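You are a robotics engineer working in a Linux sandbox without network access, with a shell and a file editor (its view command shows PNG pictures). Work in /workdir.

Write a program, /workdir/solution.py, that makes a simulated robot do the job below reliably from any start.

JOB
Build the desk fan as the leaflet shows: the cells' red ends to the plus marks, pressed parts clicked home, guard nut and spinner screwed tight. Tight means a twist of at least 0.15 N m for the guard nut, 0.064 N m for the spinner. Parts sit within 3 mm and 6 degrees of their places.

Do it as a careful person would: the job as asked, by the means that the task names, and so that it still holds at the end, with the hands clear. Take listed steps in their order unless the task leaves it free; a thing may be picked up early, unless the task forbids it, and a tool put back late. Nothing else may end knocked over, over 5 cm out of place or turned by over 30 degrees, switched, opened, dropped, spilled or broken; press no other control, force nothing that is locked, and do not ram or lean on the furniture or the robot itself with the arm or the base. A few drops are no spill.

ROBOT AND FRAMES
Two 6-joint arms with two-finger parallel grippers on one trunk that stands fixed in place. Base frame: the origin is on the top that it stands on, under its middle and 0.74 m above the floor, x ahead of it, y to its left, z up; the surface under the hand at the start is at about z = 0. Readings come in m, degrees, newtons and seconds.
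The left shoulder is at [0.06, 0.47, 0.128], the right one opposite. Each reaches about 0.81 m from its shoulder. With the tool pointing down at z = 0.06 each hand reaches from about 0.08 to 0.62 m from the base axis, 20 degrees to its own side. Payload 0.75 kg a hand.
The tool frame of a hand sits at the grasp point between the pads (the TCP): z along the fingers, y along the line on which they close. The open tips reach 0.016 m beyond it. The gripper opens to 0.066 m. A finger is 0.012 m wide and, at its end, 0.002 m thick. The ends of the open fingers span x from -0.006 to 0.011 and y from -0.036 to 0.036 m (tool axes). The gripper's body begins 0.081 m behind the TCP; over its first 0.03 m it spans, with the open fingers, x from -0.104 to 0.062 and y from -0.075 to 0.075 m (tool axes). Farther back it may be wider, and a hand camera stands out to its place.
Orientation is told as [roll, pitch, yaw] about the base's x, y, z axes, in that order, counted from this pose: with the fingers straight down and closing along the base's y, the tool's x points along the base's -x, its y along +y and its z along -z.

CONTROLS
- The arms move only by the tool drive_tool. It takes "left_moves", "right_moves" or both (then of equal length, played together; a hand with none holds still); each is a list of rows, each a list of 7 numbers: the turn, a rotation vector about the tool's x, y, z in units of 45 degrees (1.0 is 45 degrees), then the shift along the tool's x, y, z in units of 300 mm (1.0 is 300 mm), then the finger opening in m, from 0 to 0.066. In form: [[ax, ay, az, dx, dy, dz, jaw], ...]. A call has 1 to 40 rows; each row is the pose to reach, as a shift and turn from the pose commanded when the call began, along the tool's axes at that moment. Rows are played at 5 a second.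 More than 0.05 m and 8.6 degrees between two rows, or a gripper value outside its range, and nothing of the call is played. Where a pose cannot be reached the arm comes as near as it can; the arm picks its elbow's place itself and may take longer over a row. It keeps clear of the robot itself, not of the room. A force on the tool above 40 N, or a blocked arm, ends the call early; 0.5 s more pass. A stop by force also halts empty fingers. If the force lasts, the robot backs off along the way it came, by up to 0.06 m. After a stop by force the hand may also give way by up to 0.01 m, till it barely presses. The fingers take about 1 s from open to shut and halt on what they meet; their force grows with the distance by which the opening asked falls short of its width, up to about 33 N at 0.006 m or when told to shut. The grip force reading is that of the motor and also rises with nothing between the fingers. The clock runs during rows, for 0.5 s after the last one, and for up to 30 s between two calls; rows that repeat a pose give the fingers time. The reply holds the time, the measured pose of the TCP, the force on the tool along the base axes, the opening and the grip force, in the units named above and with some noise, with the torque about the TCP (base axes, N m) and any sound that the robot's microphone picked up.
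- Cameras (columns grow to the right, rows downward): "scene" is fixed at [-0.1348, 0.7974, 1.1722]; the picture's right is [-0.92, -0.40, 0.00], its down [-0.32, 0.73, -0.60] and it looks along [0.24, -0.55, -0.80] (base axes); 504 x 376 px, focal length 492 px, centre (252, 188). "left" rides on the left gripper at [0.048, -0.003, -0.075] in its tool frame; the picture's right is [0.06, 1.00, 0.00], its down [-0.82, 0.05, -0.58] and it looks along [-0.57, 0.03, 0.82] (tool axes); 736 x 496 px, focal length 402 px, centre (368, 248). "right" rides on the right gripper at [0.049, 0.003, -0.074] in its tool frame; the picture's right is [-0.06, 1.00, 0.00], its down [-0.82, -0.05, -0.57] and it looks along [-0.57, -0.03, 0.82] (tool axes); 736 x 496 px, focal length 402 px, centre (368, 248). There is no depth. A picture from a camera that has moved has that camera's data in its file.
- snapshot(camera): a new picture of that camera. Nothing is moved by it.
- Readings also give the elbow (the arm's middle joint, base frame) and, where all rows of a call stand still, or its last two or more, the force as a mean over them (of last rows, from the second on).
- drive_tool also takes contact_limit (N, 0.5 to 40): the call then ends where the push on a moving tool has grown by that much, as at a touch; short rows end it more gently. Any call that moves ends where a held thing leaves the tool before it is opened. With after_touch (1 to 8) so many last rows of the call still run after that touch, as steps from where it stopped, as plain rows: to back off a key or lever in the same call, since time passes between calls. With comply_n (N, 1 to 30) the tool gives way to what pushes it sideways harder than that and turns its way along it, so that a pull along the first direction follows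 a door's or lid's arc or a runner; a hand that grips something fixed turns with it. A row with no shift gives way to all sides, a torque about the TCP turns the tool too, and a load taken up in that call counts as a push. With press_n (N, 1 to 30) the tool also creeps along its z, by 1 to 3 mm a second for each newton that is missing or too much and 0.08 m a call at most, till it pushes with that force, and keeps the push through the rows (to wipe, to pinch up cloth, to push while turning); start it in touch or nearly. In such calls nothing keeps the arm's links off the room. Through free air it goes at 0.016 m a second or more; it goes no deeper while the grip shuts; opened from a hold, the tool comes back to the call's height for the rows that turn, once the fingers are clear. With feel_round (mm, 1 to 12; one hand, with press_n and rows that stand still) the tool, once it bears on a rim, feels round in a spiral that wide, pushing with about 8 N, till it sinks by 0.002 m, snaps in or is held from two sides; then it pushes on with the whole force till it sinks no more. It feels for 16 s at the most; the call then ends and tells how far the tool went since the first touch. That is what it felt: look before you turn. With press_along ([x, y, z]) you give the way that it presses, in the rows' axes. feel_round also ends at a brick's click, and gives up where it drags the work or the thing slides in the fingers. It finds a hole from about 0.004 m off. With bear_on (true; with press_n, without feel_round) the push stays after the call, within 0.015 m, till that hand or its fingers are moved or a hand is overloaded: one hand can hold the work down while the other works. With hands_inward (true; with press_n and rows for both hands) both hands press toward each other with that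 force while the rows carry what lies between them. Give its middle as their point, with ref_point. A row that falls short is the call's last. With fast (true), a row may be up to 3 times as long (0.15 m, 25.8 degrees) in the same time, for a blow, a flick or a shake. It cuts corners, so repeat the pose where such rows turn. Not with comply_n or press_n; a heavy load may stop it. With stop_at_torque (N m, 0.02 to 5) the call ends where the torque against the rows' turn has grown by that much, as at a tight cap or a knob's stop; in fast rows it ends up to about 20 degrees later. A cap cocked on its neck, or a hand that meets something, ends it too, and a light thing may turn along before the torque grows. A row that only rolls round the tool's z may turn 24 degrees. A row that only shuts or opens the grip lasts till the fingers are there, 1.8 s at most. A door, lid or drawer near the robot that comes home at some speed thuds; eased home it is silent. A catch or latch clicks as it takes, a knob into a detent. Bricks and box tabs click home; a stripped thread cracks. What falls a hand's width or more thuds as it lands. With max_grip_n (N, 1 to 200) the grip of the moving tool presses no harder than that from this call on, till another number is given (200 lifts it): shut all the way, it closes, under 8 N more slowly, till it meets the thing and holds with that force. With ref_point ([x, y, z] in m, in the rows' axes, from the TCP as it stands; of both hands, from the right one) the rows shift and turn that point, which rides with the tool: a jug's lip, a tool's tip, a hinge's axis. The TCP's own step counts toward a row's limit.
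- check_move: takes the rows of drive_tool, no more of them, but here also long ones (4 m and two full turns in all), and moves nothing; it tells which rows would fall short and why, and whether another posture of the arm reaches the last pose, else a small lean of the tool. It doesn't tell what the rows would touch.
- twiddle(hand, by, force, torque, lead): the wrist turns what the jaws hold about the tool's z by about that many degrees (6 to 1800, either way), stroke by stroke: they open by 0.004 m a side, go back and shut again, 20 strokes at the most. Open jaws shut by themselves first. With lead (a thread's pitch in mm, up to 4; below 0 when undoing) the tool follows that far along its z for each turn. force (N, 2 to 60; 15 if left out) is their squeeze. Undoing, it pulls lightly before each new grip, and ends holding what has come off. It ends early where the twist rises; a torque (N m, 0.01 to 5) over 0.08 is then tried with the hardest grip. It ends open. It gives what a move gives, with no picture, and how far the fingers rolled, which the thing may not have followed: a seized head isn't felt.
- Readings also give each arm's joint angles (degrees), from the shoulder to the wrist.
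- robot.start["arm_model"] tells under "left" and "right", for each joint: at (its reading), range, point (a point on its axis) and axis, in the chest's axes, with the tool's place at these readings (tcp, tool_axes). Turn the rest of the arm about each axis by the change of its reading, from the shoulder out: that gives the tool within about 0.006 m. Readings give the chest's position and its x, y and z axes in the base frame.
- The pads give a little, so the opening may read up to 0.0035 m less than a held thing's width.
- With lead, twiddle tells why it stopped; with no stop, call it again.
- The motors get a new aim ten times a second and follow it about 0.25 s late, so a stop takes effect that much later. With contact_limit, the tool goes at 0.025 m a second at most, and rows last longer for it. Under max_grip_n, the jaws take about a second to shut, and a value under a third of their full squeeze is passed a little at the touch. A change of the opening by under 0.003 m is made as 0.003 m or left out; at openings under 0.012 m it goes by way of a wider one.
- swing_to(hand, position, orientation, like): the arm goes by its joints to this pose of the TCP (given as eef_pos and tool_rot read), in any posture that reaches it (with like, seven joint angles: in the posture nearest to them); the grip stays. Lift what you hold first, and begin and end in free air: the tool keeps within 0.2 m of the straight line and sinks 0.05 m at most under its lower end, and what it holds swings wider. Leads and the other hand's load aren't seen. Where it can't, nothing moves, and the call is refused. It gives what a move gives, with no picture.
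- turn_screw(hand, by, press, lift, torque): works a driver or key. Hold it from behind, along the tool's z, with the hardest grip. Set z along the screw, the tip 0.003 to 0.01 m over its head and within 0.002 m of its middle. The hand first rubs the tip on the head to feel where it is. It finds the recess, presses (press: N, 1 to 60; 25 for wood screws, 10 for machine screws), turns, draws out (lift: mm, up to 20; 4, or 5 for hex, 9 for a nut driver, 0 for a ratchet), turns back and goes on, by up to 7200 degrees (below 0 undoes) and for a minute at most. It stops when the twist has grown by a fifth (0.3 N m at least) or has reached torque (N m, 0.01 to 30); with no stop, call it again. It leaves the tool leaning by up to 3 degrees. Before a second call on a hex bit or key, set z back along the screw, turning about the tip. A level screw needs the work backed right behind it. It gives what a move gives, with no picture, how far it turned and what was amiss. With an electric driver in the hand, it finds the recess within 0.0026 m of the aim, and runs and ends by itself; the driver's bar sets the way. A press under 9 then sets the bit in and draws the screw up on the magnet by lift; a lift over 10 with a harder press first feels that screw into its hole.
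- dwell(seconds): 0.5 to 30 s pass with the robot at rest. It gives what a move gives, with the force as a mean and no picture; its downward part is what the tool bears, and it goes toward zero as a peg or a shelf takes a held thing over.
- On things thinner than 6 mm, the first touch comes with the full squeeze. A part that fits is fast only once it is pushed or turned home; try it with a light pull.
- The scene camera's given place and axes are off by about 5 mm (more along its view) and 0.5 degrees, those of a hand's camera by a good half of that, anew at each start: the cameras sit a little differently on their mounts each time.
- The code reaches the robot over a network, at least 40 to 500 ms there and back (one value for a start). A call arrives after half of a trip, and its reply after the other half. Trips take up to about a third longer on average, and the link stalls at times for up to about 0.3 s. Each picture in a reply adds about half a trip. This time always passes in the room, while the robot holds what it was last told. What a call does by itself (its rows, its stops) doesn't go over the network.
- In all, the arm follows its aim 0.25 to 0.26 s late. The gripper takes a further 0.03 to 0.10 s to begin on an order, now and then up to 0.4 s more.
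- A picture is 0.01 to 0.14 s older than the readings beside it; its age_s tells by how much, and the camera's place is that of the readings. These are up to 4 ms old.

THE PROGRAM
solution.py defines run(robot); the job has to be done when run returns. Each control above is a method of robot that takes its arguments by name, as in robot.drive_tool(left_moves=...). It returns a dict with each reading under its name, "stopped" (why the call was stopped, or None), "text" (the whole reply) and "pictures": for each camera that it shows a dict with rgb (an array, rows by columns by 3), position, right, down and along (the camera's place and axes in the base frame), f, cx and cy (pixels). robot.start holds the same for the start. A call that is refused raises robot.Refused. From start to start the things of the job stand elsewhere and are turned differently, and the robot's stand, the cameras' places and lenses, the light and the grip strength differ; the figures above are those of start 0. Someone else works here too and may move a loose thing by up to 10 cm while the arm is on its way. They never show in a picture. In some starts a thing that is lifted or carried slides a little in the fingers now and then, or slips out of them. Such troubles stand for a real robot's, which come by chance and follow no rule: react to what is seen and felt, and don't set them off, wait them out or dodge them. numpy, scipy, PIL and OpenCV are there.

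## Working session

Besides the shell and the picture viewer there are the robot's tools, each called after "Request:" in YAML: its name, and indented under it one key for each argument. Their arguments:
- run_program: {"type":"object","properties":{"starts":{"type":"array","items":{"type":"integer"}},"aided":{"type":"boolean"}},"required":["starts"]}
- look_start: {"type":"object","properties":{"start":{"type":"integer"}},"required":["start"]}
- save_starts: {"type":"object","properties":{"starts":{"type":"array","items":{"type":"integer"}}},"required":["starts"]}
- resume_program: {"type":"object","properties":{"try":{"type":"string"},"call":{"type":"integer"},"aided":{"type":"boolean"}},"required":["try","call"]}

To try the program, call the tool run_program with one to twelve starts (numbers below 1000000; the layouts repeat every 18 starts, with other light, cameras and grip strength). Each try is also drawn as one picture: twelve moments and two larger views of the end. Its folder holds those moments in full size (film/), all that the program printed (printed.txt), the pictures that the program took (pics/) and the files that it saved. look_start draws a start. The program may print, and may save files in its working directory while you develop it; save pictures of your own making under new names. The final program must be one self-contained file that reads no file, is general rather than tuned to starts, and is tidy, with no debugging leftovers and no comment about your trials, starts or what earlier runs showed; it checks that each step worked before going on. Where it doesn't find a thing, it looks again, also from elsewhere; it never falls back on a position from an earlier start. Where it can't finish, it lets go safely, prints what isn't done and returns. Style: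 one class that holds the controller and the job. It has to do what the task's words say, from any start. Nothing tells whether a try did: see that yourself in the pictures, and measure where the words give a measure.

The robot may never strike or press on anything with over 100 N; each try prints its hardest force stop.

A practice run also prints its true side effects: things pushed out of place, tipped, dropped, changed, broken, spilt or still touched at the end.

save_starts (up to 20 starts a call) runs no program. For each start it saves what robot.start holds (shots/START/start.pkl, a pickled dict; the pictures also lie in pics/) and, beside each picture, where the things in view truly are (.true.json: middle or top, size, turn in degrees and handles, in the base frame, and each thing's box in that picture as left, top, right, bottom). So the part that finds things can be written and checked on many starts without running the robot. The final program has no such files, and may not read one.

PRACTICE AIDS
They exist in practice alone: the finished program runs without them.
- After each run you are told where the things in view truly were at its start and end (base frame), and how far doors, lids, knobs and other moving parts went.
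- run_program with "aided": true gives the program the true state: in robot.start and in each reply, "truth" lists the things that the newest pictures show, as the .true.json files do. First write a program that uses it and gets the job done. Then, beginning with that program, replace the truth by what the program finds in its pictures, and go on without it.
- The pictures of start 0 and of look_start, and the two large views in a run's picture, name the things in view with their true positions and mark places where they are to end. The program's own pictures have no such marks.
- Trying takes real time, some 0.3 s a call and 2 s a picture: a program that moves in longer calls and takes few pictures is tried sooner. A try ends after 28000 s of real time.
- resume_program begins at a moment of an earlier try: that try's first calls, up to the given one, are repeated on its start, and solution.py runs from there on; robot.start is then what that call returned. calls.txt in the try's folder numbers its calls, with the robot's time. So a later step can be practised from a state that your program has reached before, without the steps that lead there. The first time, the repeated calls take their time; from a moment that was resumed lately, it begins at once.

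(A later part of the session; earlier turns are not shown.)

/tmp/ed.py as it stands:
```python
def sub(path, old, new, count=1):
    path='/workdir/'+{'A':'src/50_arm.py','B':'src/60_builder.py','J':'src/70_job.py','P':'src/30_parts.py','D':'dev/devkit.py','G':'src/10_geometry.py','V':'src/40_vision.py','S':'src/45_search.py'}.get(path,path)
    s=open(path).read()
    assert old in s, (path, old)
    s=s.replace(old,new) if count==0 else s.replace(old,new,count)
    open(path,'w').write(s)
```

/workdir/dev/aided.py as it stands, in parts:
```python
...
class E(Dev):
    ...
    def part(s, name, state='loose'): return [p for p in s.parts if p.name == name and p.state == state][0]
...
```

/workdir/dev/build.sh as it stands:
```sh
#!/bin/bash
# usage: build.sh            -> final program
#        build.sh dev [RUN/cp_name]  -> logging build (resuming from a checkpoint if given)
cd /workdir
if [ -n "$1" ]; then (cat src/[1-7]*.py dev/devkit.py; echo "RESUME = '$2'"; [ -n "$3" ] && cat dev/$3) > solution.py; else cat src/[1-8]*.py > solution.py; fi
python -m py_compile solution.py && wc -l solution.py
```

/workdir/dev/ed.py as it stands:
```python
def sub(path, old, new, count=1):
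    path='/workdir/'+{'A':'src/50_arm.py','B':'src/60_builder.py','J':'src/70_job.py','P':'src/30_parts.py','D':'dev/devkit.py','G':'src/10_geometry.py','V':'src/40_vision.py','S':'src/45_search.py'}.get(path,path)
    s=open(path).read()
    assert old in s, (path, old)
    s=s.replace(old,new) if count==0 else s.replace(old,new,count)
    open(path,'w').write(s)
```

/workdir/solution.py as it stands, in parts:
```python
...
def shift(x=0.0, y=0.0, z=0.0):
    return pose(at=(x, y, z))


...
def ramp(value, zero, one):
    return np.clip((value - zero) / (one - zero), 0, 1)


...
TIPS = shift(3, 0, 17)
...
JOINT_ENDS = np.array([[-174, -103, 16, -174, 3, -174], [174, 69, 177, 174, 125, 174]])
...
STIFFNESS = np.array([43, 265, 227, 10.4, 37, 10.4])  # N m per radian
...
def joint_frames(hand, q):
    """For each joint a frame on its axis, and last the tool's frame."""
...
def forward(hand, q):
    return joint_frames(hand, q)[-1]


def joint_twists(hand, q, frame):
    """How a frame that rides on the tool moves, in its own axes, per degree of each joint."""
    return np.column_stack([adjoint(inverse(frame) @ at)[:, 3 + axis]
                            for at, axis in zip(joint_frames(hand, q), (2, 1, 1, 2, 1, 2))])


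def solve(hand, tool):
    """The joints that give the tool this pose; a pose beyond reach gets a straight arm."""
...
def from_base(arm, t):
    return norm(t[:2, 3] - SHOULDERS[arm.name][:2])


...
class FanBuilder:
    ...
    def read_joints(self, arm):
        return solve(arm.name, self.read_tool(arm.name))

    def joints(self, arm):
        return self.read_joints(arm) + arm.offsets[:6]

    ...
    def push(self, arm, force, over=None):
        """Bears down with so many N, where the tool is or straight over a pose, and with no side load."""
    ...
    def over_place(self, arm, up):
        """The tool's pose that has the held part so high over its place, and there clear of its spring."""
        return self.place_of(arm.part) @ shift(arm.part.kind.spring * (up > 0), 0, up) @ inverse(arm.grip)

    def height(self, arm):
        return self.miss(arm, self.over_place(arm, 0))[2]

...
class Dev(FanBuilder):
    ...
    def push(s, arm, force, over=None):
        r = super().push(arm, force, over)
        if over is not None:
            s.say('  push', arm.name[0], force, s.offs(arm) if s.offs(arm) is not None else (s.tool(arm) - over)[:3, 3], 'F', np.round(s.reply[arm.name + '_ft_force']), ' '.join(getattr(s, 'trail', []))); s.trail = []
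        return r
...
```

```bash
cd /workdir; sed -n '/===== cell0/,/===== cell1/p' runs/033_start325/dev.txt | cut -c1-220; echo -----; sed -n '/===== cell1/,/===== lid0/p' runs/033_start330/dev.txt | cut -c1-220; echo -----; sed -n '/===== cell1/,/===== lid0/p' runs/033_start331/dev.txt | cut -c1-220
```

```text
[93 t200 r298 p30] ===== cell0
[93 t200 r298 p30] choose cell [ 207.9 -130.7    0. ] right lean 0 gap 38 score 13.2 q [ 67.  14. 113.   0.  53. -76.]
[95 t203 r300 p31]   sight cell 0.88 0.98 248  [1.7 1.3 0.1]
[97 t206 r302 p32]   sight cell 0.86 0.96 248  [-0.4 -0.3 -0.1]
[107 t217 r308 p33]   held 0.82 202 [ 1.3  0.1  0.2 -0.   0.1  0. ] gap 16.6
[109 t220 r311 p34]   fan  foot 0.99/350 [ 0.3  1.1 -1.4  0.2]
[111 t223 r313 p35]   held 0.77 202 [-0.  -0.   0.   0.1  0.  -0.1] gap 16.6
[111 t223 r313 p35]   fan  foot 0.94/350 [ 0.6  0.4 -0.8 -0. ]
[113 t224 r315 p36]   held 0.76 202 [ 0. -0.  0.  0.  0.  0.] gap 16.6
[113 t224 r315 p36]   fan  foot 0.95/350 [-0.1  0.1 -0.2 -0.1]
[130 t245 r329 p36]   push r 3 [-0.7 -1.3  3.5] F [ 5. 15.  7.] 11.5(1.7) t(0.4) 12.4(0.6) 8.9(1.2) t(1.6) 5.4(0.3) 6.7(1.0) t(1.0) 7.0(1.0) t(0.6) 7.7(1.3) t(1.3)
[131 t247 r330 p36]   push r 3 [-0.8 -0.9  2.1] F [ -7. -21.  -2.] 
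[132 t249 r331 p36]   push r 3 [-0.8 -0.8  2.1] F [-0. -3.  7.] 
[133 t250 r332 p36]   push r 7 [-0.7 -0.7  1.9] F [ 6. 15. 13.] 
[134 t252 r333 p36]   push r 11 [-0.5 -0.6  1. ] F [ 7. 20. 17.] 
[135 t253 r335 p36]   push r 15 [-0.5 -0.5  0.9] F [ 4.  9. 18.] 
[136 t253 r335 p37]   held 0.75 155 [ 0.2  0.1 -2.1  0.1 -4.1  0.6] gap 16.6
[140 t258 r338 p38]   fan  foot 0.94/350 cell 0.96/203 [ 0.5 -0.6  0.4  0.4] miss cell [-0.2  0.8  2.4 -0.2 -3.8  0.1] rise 2.0
[142 t263 r341 p39]   fan  foot 0.97/350 cell 0.91/241 [-0.3 -1.1  1.3 -0.1] miss cell [-1.3 -2.3 -3.5  0.7 -2.8 -3.5] rise 2.0
   SETBACK the cell sits askew
[142 t263 r341 p39] RECOVER after the cell sits askew
[145 t266 r343 p40]   fan NOMATCH  [0. 0. 0. 0.] miss cell [0. 0. 0. 0. 0. 0.] rise 2.0
[148 t274 r347 p41]   fan  foot 0.90/350 [ 0.  -1.2  1.2 -0. ]
[150 t276 r348 p42]   fan  foot 0.95/350 ? 0.78/241 [-0.3  0.2 -0.1 -0.1] miss cell [-1.8  3.1 -2.3 -0.3 -2.5  5.7] rise 2.0
[152 t280 r351 p43]   fan  foot 0.94/350 ? 0.85/260 [-0.3 -0.2 -0.5 -0.1] miss cell [ 1.1  0.3  0.8 -0.3 -7.6  0.7] rise 2.0
[152 t280 r351 p43] choose cell [241.4  80.3  13.8] left lean 0 gap 23 score 7.9 q [-61.  25.  93.  -7.  66. -59.]
[154 t283 r353 p44]   fan  foot 0.96/350 ? 0.85/248 [ 0.4 -0.7 -0.8  0.1] miss cell [-0.6  0.3 -3.4 -0.1 -3.9  0.6] rise 2.0
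[156 t286 r355 p45]   fan  foot 0.87/350 ? 0.84/245 [-0.1  0.2 -0.3 -0. ] miss cell [-1.2  0.4 -4.1  0.7 -4.   0.9] rise 2.0
[163 t293 r360 p46]   held 0.79 207 [ 2.1  0.1 -3.7 -1.   4.4  0.1] gap 16.6
[165 t297 r363 p47]   held 0.67 205 [-0.  -0.1 -0.   0.  -0.   0. ] gap 16.6
[174 t308 r370 p48]   sight cell 0.88 0.91 248  [ 1.3 -0.7  0.2]
[174 t308 r370 p48] choose cell [379.2  99.9   0. ] left lean 0 gap 38 score 13.5 q [-49.  34.  80.   0.  66. -50.]
[176 t310 r372 p49]   sight cell 0.86 0.93 248  [ 0.1 -0.1 -0. ]
[178 t312 r374 p50]   sight cell 0.88 0.92 243  [ 0.4 -0.  -0. ]
[189 t325 r381 p51]   held 0.81 199 [ 0.7  0.   2.1  0.1  0.3 -0.1] gap 16.0
[191 t328 r383 p52]   fan  foot 0.97/350 [-0.7  0.   1.2  0.1]
[193 t330 r385 p53]   held 0.77 199 [-0.  -0.   0.1 -0.1  0.2  0.1] gap 16.0
[193 t330 r386 p53]   fan  foot 0.86/350 [ 0.5  0.  -0.8 -0. ]
[197 t334 r389 p54]   held 0.77 199 [ 0.   0.1  0.1 -0.1  0.3  0.1] gap 16.0
[197 t334 r389 p54]   fan  foot 0.86/350 [ 0.1 -0.1 -0.4 -0.1]
[217 t359 r409 p54]   push l 3 [-0.8 -0.6  3.1] F [ 3. -4.  9.] 9.8(2.3) t(2.2) 7.1(1.2) t(0.4) 5.5(1.5) t(1.5) 4.8(1.1) t(0.8) 4.0(0.8) 3.9(0.9) 3.8(0.9) 3.6(0.9) t(0.7)
[218 t360 r410 p54]   push l 7 [-0.9 -0.1  1.5] F [ 1. -4. 11.] 
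[219 t362 r411 p54]   push l 7 [-0.7 -0.   0. ] F [ 1. -4. 10.] 
   #220 drive_tool {'heard': 'snap'}
[220 t364 r412 p54]   push l 7 [-0.7 -0.  -1.4] F [ 2. -5. 10.] 
[223 t368 r415 p54]   truth foot [0.247, 0.037] -180.0 [('cell', 1, -44, 40, 1)]
[223 t368 r415 p54] ===== cell1
-----
[145 t276 r338 p36] ===== cell1
[149 t281 r340 p36] choose cell [242.8 343.9   0. ] left lean 0 gap 38 score 13.2 q [-35. -10. 144.   0.  46.  83.]
[151 t286 r343 p37]   sight cell 0.90 0.93 248  [ 0.6  1.7 -0.2]
[153 t288 r344 p38]   sight cell 0.91 0.91 244  [-0.3  0.1  0. ]
   SETBACK the fingers have not got hold of the cell
[163 t301 r350 p38] RECOVER after the fingers have not got hold of the cell
[169 t310 r353 p38] choose cell [241.4 345.    0. ] left lean 0 gap 38 score 13.2 q [-35. -10. 144.   0.  46.  84.]
[171 t314 r356 p39]   sight cell 0.02 0.03 247 BAD [-16.9 -16.7  -6. ]
[171 t314 r356 p39]   sight cell 0.19 0.24 260 BAD [-35.3 -21.4   0.9]
[171 t314 r356 p39]   sight cell 0.19 0.24 260 BAD [-35.3 -21.4   0.9]
   SETBACK the cell is not where it was
[171 t314 r356 p39] RECOVER after the cell is not where it was
[175 t321 r360 p40] stock ['cell'] [('cell', array([219., 272.,   0.]))]
[175 t321 r360 p40] choose cell [219.5 271.8   0. ] left lean 0 gap 38 score 13.3 q [-52.  -4. 138.   0.  46.  68.]
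[177 t326 r363 p41]   sight cell 0.58 0.73 249 BAD [0.7 6.4 0.2]
[177 t326 r363 p41]   sight cell 0.58 0.73 249 BAD [0.7 6.4 0.2]
[177 t326 r363 p41]   sight cell 0.68 0.73 249 BAD [0.9 6.5 0.3]
   SETBACK the cell is not where it was
[177 t326 r363 p41] RECOVER after the cell is not where it was
[181 t332 r367 p42] stock ['cell'] [('cell', array([228., 280.,   0.]))]
[181 t332 r367 p42] choose cell [228.1 280.2   0. ] left lean 0 gap 38 score 13.3 q [-49.  -4. 138.   0.  46.  70.]
[183 t336 r370 p43]   sight cell 0.89 0.92 246  [-2.8 -2.7 -0.1]
[185 t338 r371 p44]   sight cell 0.91 0.91 246  [-0.1 -0.  -0. ]
[192 t346 r376 p45]   held 0.85 201 [-0.5  0.1  0.7  0.   0.1 -0. ] gap 16.7
[194 t351 r380 p46]   fan  foot 0.98/350 cell 0.57/155 [ 0.3 -1.  -1.1  0.2]
[196 t354 r383 p47]   held 0.82 201 [-0.7  0.2  1.3 -0.2 -1.3  0.3] gap 16.7
[196 t354 r383 p47]   fan  foot 0.92/350 cell 0.71/180 [-0.5  0.8  1.6  0.1]
[200 t357 r387 p48]   held 0.82 202 [ 0.   0.1  0.1 -0.   0.1 -0.1] gap 16.7
[200 t357 r387 p48]   fan  foot 0.90/350 cell 0.59/162 [ 0.2 -0.1 -0.1 -0. ]
[227 t390 r413 p48]   push l 3 [-0.4 -0.   1.5] F [-0.  2.  8.] 9.9(0.9) t(0.2) 6.8(0.4) t(1.0) 5.9(0.2) t(1.1) 5.3(0.4) t(1.0) 4.4(0.5) t(0.9) 2.8(0.4) t(1.1) 2.8(0.4) t(0.8) 2.7(0.0) t(0.8) 2.6(0.2) t(0.6)
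   #228 drive_tool {'heard': 'snap'}
[228 t392 r414 p48]   push l 3 [-0.3  0.1  1.1] F [ 1. -0.  9.] 
[231 t397 r417 p48]   truth foot [0.272, 0.037] 179.0 [('cell', -1, -17, 38, 0), ('cell', 0, -44, 20, 0)]
[231 t397 r417 p48] ===== lid0
-----
[166 t335 r389 p41] ===== cell1
[166 t335 r389 p41] choose cell [263.6 202.7   4. ] left lean 0 gap 38 score 13.6 q [-53.   9. 120.   0.  51.  37.]
[168 t339 r392 p42]   sight cell 0.98 0.97 179  [-1.1 -1.4  0.3]
[170 t342 r394 p43]   sight cell 0.85 0.94 247  [ 0.4 -0.3 -0.1]
[180 t356 r402 p44]   held 0.78 202 [ 1.   0.1 -0.6  0.   0.1 -0.4] gap 16.5
[182 t361 r405 p45]   fan  foot 0.96/350 cell 0.71/140 [ 0.3 -0.3 -0.1 -0.1]
[184 t364 r408 p46]   held 0.79 200 [-0.1 -0.   0.  -0.1 -0.  -0. ] gap 16.5
[184 t364 r408 p46]   fan  foot 0.92/333 cell 0.87/151 [-0.1 -0.2 -0.1  0.1]
[188 t369 r413 p47]   held 0.77 200 [-0.  -0.1  0.1 -0.1  0.  -0.1] gap 16.5
[188 t369 r413 p47]   fan  foot 0.95/348 cell 0.63/147 [ 0.   0.2 -0.1 -0. ]
[206 t396 r435 p47]   push l 3 [0.1 0.5 5.4] F [ 2. -2. 10.] 10.1(0.9) 8.5(0.9) 7.1(0.3) 6.6(0.5) t(0.8) 5.9(0.2) t(0.9) 5.5(0.5) t(1.0) 5.6(0.4) t(1.0) 5.4(0.4) t(1.0)
[207 t397 r436 p47]   push l 7 [0.3 0.6 4.6] F [-1.  4.  8.] 
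[208 t399 r438 p47]   push l 11 [0.5 0.5 3.9] F [ 6. -7. 15.] 
[209 t399 r439 p48]   held 0.72 158 [ 0.7  0.2 -2.8  0.  -3.6  0.5] gap 16.5
   SETBACK the cell does not go in
[211 t403 r442 p48] RECOVER after the cell does not go in
[214 t410 r447 p49]   held 0.97 154 [-0.6 -0.   1.1 -0.3 -4.2 -0.3] gap 16.5
[223 t423 r456 p50]   sight cell 0.98 0.98 200  [-0.  -0.2 -0.1]
[223 t423 r456 p50] choose cell [160.  218.4   0. ] left lean 0 gap 38 score 13.8 q [-69.  -1. 134.   0.  47.  21.]
[225 t425 r458 p51]   sight cell 0.90 0.94 230  [0.9 0.1 0. ]
[227 t428 r460 p52]   sight cell 0.88 0.89 247  [-0.6 -0.1  0. ]
[235 t438 r466 p53]   held 0.87 203 [-0.1  0.1  0.1  0.   0.1 -0.4] gap 16.5
[237 t444 r470 p54]   fan  foot 0.97/350 cell 0.69/137 [ 0.2 -0.2  0.2  0. ]
[239 t447 r474 p55]   held 0.79 201 [-0.1 -0.   0.  -0.1  0.  -0.1] gap 16.5
[239 t447 r474 p55]   fan  foot 0.95/350 cell 1.00/98 [ 0.2 -0.3  0.1  0. ]
[243 t452 r478 p56]   held 0.79 202 [-0.  -0.1  0.  -0.1  0.  -0.2] gap 16.5
[243 t452 r478 p56]   fan  foot 0.92/350 cell 0.63/151 [-0.4 -0.1 -0.3  0. ]
[265 t483 r506 p56]   push l 3 [-0.1  0.2  2.9] F [0. 6. 6.] 9.4(1.7) t(1.0) 6.5(1.0) t(0.7) 5.4(0.8) t(1.0) 4.8(0.4) t(1.0) 4.6(0.5) t(1.0) 4.3(0.5) t(1.1) 4.3(0.5) t(1.0) 4.4(0.5) t(0.9)
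[266 t485 r508 p56]   push l 3 [0.  0.3 2.5] F [-0.  2.  8.] 
   #267 drive_tool {'heard': 'snap'}
[267 t487 r510 p56]   push l 7 [ 0.3  0.2 -0.2] F [ 3. -5. 12.] 
[270 t492 r513 p56]   truth foot [0.249, 0.04] 180.0 [('cell', 0, -17, 41, 0), ('cell', -1, -44, 20, -1)]
[270 t492 r513 p56] ===== lid0
```

```bash
cd /workdir/dev; cat > /tmp/e1.py <<'EOF'
from ed import sub
sub('A', """PLAY = np.array([0.14, 1.05, 0.39, 0.13, 0.25, 0.2])
SAG = np.array([0, -1.0, -0.3, 0, 0, 0])
""", """# Degrees by which the joints sag and have play, and what a metre of the wrist's reach adds to that.
SAG = np.array([(0, 0.11, -0.35, 0, 0, 0), (0, -3.14, 0, 0, 0, 0)])
PLAY = np.array([(0.14, 0.53, 0.43, 0.13, 0.25, 0.2), (0, 1.4, 0, 0, 0, 0)])
FOOT_WEIGHT = 5.3
""")
sub('A', '''def aimed(arm, goal, q, movers):''', '''def levers(arm, q):
    """The torque on each joint, in N m, per N with which the finger tips bear down."""
    return -joint_twists(arm.name, q, shift(*(forward(arm.name, q) @ TIPS)[:3, 3]))[2] * np.degrees(1) / 1000


def loaded(arm):
    return arm.part is not None and arm.part.name == "foot"


def dead_band(arm, q):
    """The middle and half the width of the range of commands over which friction holds the joints at q."""
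    reach = (1, from_base(arm, joint_frames(arm.name, q)[4]) / 1000)
    load = np.degrees(levers(arm, q) * FOOT_WEIGHT / STIFFNESS) if loaded(arm) else 0
    return q - arm.offsets[:6] + reach @ SAG + arm.sag - load, reach @ PLAY


def aimed(arm, goal, q, movers):''')
sub('B', '''def loaded(arm):
    return arm.part is not None and arm.part.name == "foot"


''', '')
sub('B', "sag=SAG.copy()", "sag=np.zeros(6)")
sub('B', "forward(arm.name, self.read_joints(arm) + arm.sag), True", "forward(arm.name, dead_band(arm, self.joints(arm))[0]), True")
sub('B', '''        for q in np.clip(path, *JOINT_ENDS + arm.offsets[:6] - arm.sag + np.outer((1, -1), PLAY)):
''', '''        middle, play = dead_band(arm, path[-1])
        for q in np.clip(path, *JOINT_ENDS + path[-1] - middle + np.outer((1, -1), play)):
''')
sub('B', '''            aims.append(here - arm.offsets[:6] + arm.sag + heading * PLAY)
        if rest:
            aims += aims[-1:] * (rest - 1) + [aims[-1] - heading * PLAY * (0, 1, 1, 0, 0, 0)]
''', '''            middle, play = dead_band(arm, here)
            aims.append(middle + heading * play)
        if rest:
            aims += aims[-1:] * (rest - 1) + [middle + heading * play * (1, 0, 0, 1, 1, 1)]
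''')
sub('B', '''            trust = ramp(np.abs(here - start).max(), -20, 15)
            arm.sag = np.clip(arm.sag + trust * (here - self.joints(arm)), SAG - 2, SAG + 2)
''', '''            trust = ramp(np.abs(here - start).max(), -20, 15) * np.array([1, 0.25, 0.25, 1, 1, 1])
            arm.sag = np.clip(arm.sag + trust * (here - self.joints(arm)), -2, 2)
''')
sub('B', '''        levers = -joint_twists(arm.name, q, shift(*(goal @ TIPS)[:3, 3]))[2] * np.degrees(1) / 1000
        give = np.degrees(levers * force / STIFFNESS)
        play = arm.sag + PLAY * np.where(np.abs(levers) > 0.05, np.sign(levers), 0)
        start, end = solve(arm.name, arm.aim), q - arm.offsets[:6] + play + give
''', '''        (middle, play), torques = dead_band(arm, q), levers(arm, q)
        start = solve(arm.name, arm.aim)
        end = middle + play * np.sign(torques) * (np.abs(torques) > 0.05) + np.degrees(torques * force / STIFFNESS)
''')
sub('J', '''            if not self.push(arm, force, self.over_place(arm, 0.5 * (force == 3))):
                return
            if self.height(arm) < -4 or (force > 10 and self.height(arm) > sort.stall):
                return
            force += 4 * (self.height(arm) > before - 1)
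''', '''            if not self.push(arm, force, self.over_place(arm, 0.5 * (force == 3))) or self.height(arm) < -4:
                return
            if self.height(arm) > before - 1:
                if force > 10 and self.height(arm) > sort.stall:
                    return
                force += 4
''')
EOF
python /tmp/e1.py; cd ..; grep -n "def ramp" -A3 src/*.py; dev/build.sh dev; python -c "import ast;ast.parse(open('solution.py').read())"; sed -n 1,200p src/45_search.py | cut -c1-170
```

```text
src/10_geometry.py:110:def ramp(value, zero, one):
src/10_geometry.py-111-    return np.clip((value - zero) / (one - zero), 0, 1)
src/10_geometry.py-112-
src/10_geometry.py-113-
2316 solution.py
# ---------------------------------------------------------------- searching

WORK_AREA = np.array([(-50, -522), (690, 522)])


def classes_of(view):
    """Each pixel's colour class. What is neither mat nor coloured counts as pale."""
    if view.classes is None:
        scores = colour_scores(view.image)
        scores[..., [ANY, DARK]], scores[..., PALE] = 0, 0.45
        view.classes = scores.argmax(2).astype(np.uint8)
        mat = (view.classes == MAT) & (view.mask == 0)
        view.level = np.median(view.image[..., 1][mat]) if mat.any() else 100.0
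    return view.classes


def pixels_in_view(view, points):
    """The rows and columns of the points, and which of them the view shows."""
    columns, rows = np.round(project(view, points)).astype(int).T
    height, width = view.mask.shape
    shown = (rows >= 0) & (rows < height) & (columns >= 0) & (columns < width)
    shown &= (points - view.pose[:3, 3]) @ view.pose[:3, 2] > 15
    at = np.where(shown, rows, 0), np.where(shown, columns, 0)
    return at, shown & (view.mask[at] == 0)


def cover(view, things, margin=3):
    """The pixels that the things may hide."""
    mask = np.zeros(view.mask.shape, np.uint8)
    for thing in things:
        for bound in thing.kind.blocks:
            rim = rim_points([bound])
            points = carry(thing.pose, np.vstack([rim, rim + UP * bound[5]]))
            points = points[(points - view.pose[:3, 3]) @ view.pose[:3, 2] > 15]
            if len(points) > 2:
                corners = np.round(np.clip(project(view, points), -5000, 5000)).astype(np.int32)
                cv2.fillConvexPoly(mask, cv2.convexHull(corners), 1)
    return cv2.dilate(mask, np.ones((2 * margin + 1, 2 * margin + 1)))


def seeds(view, colour, known):
    """The middles of the patches of a colour that nothing known explains: (pixel, radius), the widest first."""
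    classes = classes_of(view)
    patches = classes == colour
    if colour == PALE:
        _, holes, stats, _ = cv2.connectedComponentsWithStats(np.uint8(~patches & (view.mask == 0)), connectivity=4)
        patches = patches | (stats[holes, cv2.CC_STAT_AREA] < 900 * (view.focal / view.pose[2, 3]) ** 2)
    patches = np.uint8(patches & (view.mask == 0) & (cover(view, known) == 0))
    depth = cv2.distanceTransform(np.pad(patches, 1), cv2.DIST_L2, 5)[1:-1, 1:-1]
    rows, columns = np.nonzero((depth > 3) & (depth == cv2.dilate(depth, np.ones((7, 7)))))
    found = []
    for k in np.argsort(-depth[rows, columns]):
        pixel = np.array([columns[k], rows[k]])
        if all(norm(pixel - other) > 1.2 * radius + 3 for other, radius in found):
            found.append((pixel, depth[rows[k], columns[k]]))
    return found


def mat_round(view, point, radius):
    """The share of a circle round the point on which the mat shows."""
    at, shown = pixels_in_view(view, point + rim_points(np.array([disc(radius, 0)]), radius / 6))
    return ((classes_of(view)[at] == MAT) & shown).sum() / max(shown.sum(), 8)


def shows_probes(view, sort, t):
    """Whether the telling places of a part at this pose have their colours."""
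    for point, colour in sort.probes:
        at, shown = pixels_in_view(view, carry(t, point + rim_points(np.array([disc(2, 0)]), 2)))
        seen, bright = classes_of(view)[at], view.image[at].max(1) / view.level
        right = {DARK: (seen == PALE) & (bright < 1.25), PALE: (seen == PALE) & (bright > 1.0)}.get(colour, seen == colour)
        if shown.all() and right.mean() < 0.25:
            return False
    return True


def free_standing(view, samples):
    """The share of the contour that has the mat, or something as dark, right beside it."""
    beside = (samples.pixels + 4 * samples.normals)[samples.contour]
    columns, rows = np.clip(np.round(beside).astype(int), 0, np.array(view.mask.shape[::-1]) - 1).T
    return np.mean((classes_of(view)[rows, columns] == MAT) | (view.image[rows, columns].max(1) < view.level))


def slide(view, item, others, reach):
    """Shifts a body over the mat, by so many pixels at most, to where it matches the picture best."""
    middle = carry(item.pose, item.shape.middle)
    pixels, worth = best_shift(view, item, others, reach)
    item.pose = shift(*cast(view, project(view, middle) + pixels, middle[2]) - middle) @ item.pose
    return worth


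def settle(view, sort, item, others):
    """Fits a part that stands on the mat. Its pose comes back as the camera's reading has it."""
    level = item.pose[2, 3]
    ties = [tie(None, item, upright(item.pose, level), (40, 40, 0.3, 0.1, 0.1, 30 if sort.period else 0.1)),
            tie(None, view, view.read, view.sigmas)]
    found = fit([(view, item)], ties, others, (10, 6, 3) if view.sigmas[3:].max() < 1 else (16, 12, 8, 5, 3))[0]
    found.kind, found.pose = sort, upright(view.read @ inverse(view.pose) @ item.pose, level)
    found.good = (found.count > 25 and found.share > 0.5 and found.outline > 0.7
                  and shows_probes(view, sort, item.pose))
    found.score = found.good * (found.share + found.outline - 1.1)
    found.sighting = sighting(found.samples) if found.good and found.share > 0.6 and found.count > 60 else None
    view.pose = view.read.copy()
    return found


def keyed(view, sort, t):
    """The pose of a part, turned about its axis to where the view shows its key."""
    view.pose, view.free, tries = view.read.copy(), False, [(0.55, 0.0)]
    for turn in range(-20, 21, 4) if sort.key else ():
        item = body(sort.key, t @ rot_z(turn))
        found = fit([(view, item)], [tie(None, item, item.pose, (0.4, 0.4, 0.4, 0.2, 0.2, 3))])[0]
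        tries.append((found.share * (found.count > 60), yaw_of(inverse(t) @ item.pose)))
    view.free = True
    return t @ rot_z(max(tries)[1])


def try_kind(view, sort, point, scale, others):
    """The best fit of a kind of part near a point, or None. The view has `scale` pixels to a mm there."""
    starts = []
    for yaw in np.arange(0, sort.period or 1, 15):
        item = body(sort.shape, shift(*point[:2]) @ rot_z(yaw))
        starts.append((slide(view, item, others, scale * (8 + sort.radius - 0.8 * sort.core)), item))
    starts.sort(key=lambda start: -start[0])
    least = max(0.3 if sort.period else 0.65, 0.7 * starts[0][0])
    fits = [settle(view, sort, item, others) for worth, item in starts[:4 if sort.period == 360 else 2] if worth > least]
    fits = [f for f in fits if f.good and shown_share(view, f) > 0.6 and free_standing(view, f.samples) > 0.4]
    return max(fits, key=lambda found: found.score, default=None)


def shown_share(view, thing):
    return pixels_in_view(view, carry(thing.pose, thing.kind.shape.edges[::5, :3]))[1].mean()


def mat_beside(view, t):
    """How much mat shows along the two sides of a cell: none if it lies in its cradle."""
    at, shown = pixels_in_view(view, carry(t, [(x, y, 4) for x in (-15, -5, 5, 15) for y in (-14, 14)]))
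    return ((classes_of(view)[at] == MAT) & shown).sum() / max(shown.sum(), 1)


def hunt(view, names, known):
    """The parts of the named kinds that the view shows, beside those that are known."""
    finds = []
    for colour in {PALE if KIT[name].colour == DARK else KIT[name].colour for name in names}:
        for pixel, radius in seeds(view, colour, known):
            others = [body(thing.kind.shape, thing.pose, free=False, grow=1.5) for thing in known + finds]
            if finds and cover(view, finds)[pixel[1], pixel[0]]:
                continue
            fits = []
            for name in names:
                sort = KIT[name]
                point = cast(view, pixel, min(sort.blocks[0, 5] / 2, 20))
                scale = view.focal / carry(inverse(view.pose), point)[2]
                if ((PALE if sort.colour == DARK else sort.colour) == colour and scale > 0.6
                        and 0.55 * sort.core - 1 < radius / scale < 1.4 * sort.core + 3
                        and (WORK_AREA[0] < point[:2]).all() and (point[:2] < WORK_AREA[1]).all()
                        and mat_round(view, point, 1.1 * sort.radius + 6) > 0.4):
                    fits.append(try_kind(view, sort, point, scale, others))
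            if any(fits):
                finds.append(max(filter(None, fits), key=lambda found: found.score))
    return finds


# ---------------------------------------------------------------- the mat
# A grid notes where bare mat has been seen, and where something that is not a part has covered it.

CELL = 3.0
GRID = np.stack(np.meshgrid(np.arange(0, 720, CELL), np.arange(-561, 561, CELL), 0.0, indexing="ij"), -1)[:, :, 0]


def read_mat(view, known):
    """The cells that the view shows bare, and those that it shows covered by something unknown."""
    at, shown = pixels_in_view(view, GRID.reshape(-1, 3))
    shown &= np.linalg.norm(GRID.reshape(-1, 3) - view.pose[:3, 3], axis=1) < 650
    shown &= cover(view, known, 5)[at] == 0
    mat = classes_of(view)[at] == MAT
    return (shown & mat).reshape(GRID.shape[:2]), (shown & ~mat).reshape(GRID.shape[:2])


def wedge(front, right, left):
    """The planes round the leaflet's stand, whose face leans back from its front edge."""
    return np.array([[-0.81, 0, 0.59, 0.81 * front], [0, 1, 0, -left], [0, -1, 0, right], [0, 0, 1, -270]])


def find_leaflet(covered):
    """The front, right and left bounds of the one large thing at the far side, or None."""
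    middle = (GRID[..., 0] > 330) & (GRID[..., 0] < 680) & (np.abs(GRID[..., 1]) < 420)
    whole = cv2.morphologyEx(np.uint8(covered & middle), cv2.MORPH_CLOSE, np.ones((15, 15)))
    cells = GRID[cv2.morphologyEx(whole, cv2.MORPH_OPEN, np.ones((21, 21))) > 0]
    if len(cells) < 1500:
        return None
    cells = cells[cells[:, 0] < cells[:, 0].min() + 60]
    return cells[:, 0].min(), cells[:, 1].min(), cells[:, 1].max()


def find_fixtures(covered):
    """The low things on the mat that are no parts."""
    count, labels, stats, _ = cv2.connectedComponentsWithStats(cv2.morphologyEx(np.uint8(covered), cv2.MORPH_OPEN, np.ones((5, 5))))
    fixtures = []
    for label in range(1, count):
        middle, size, angle = cv2.minAreaRect(GRID[labels == label][:, :2].astype(np.float32))
```

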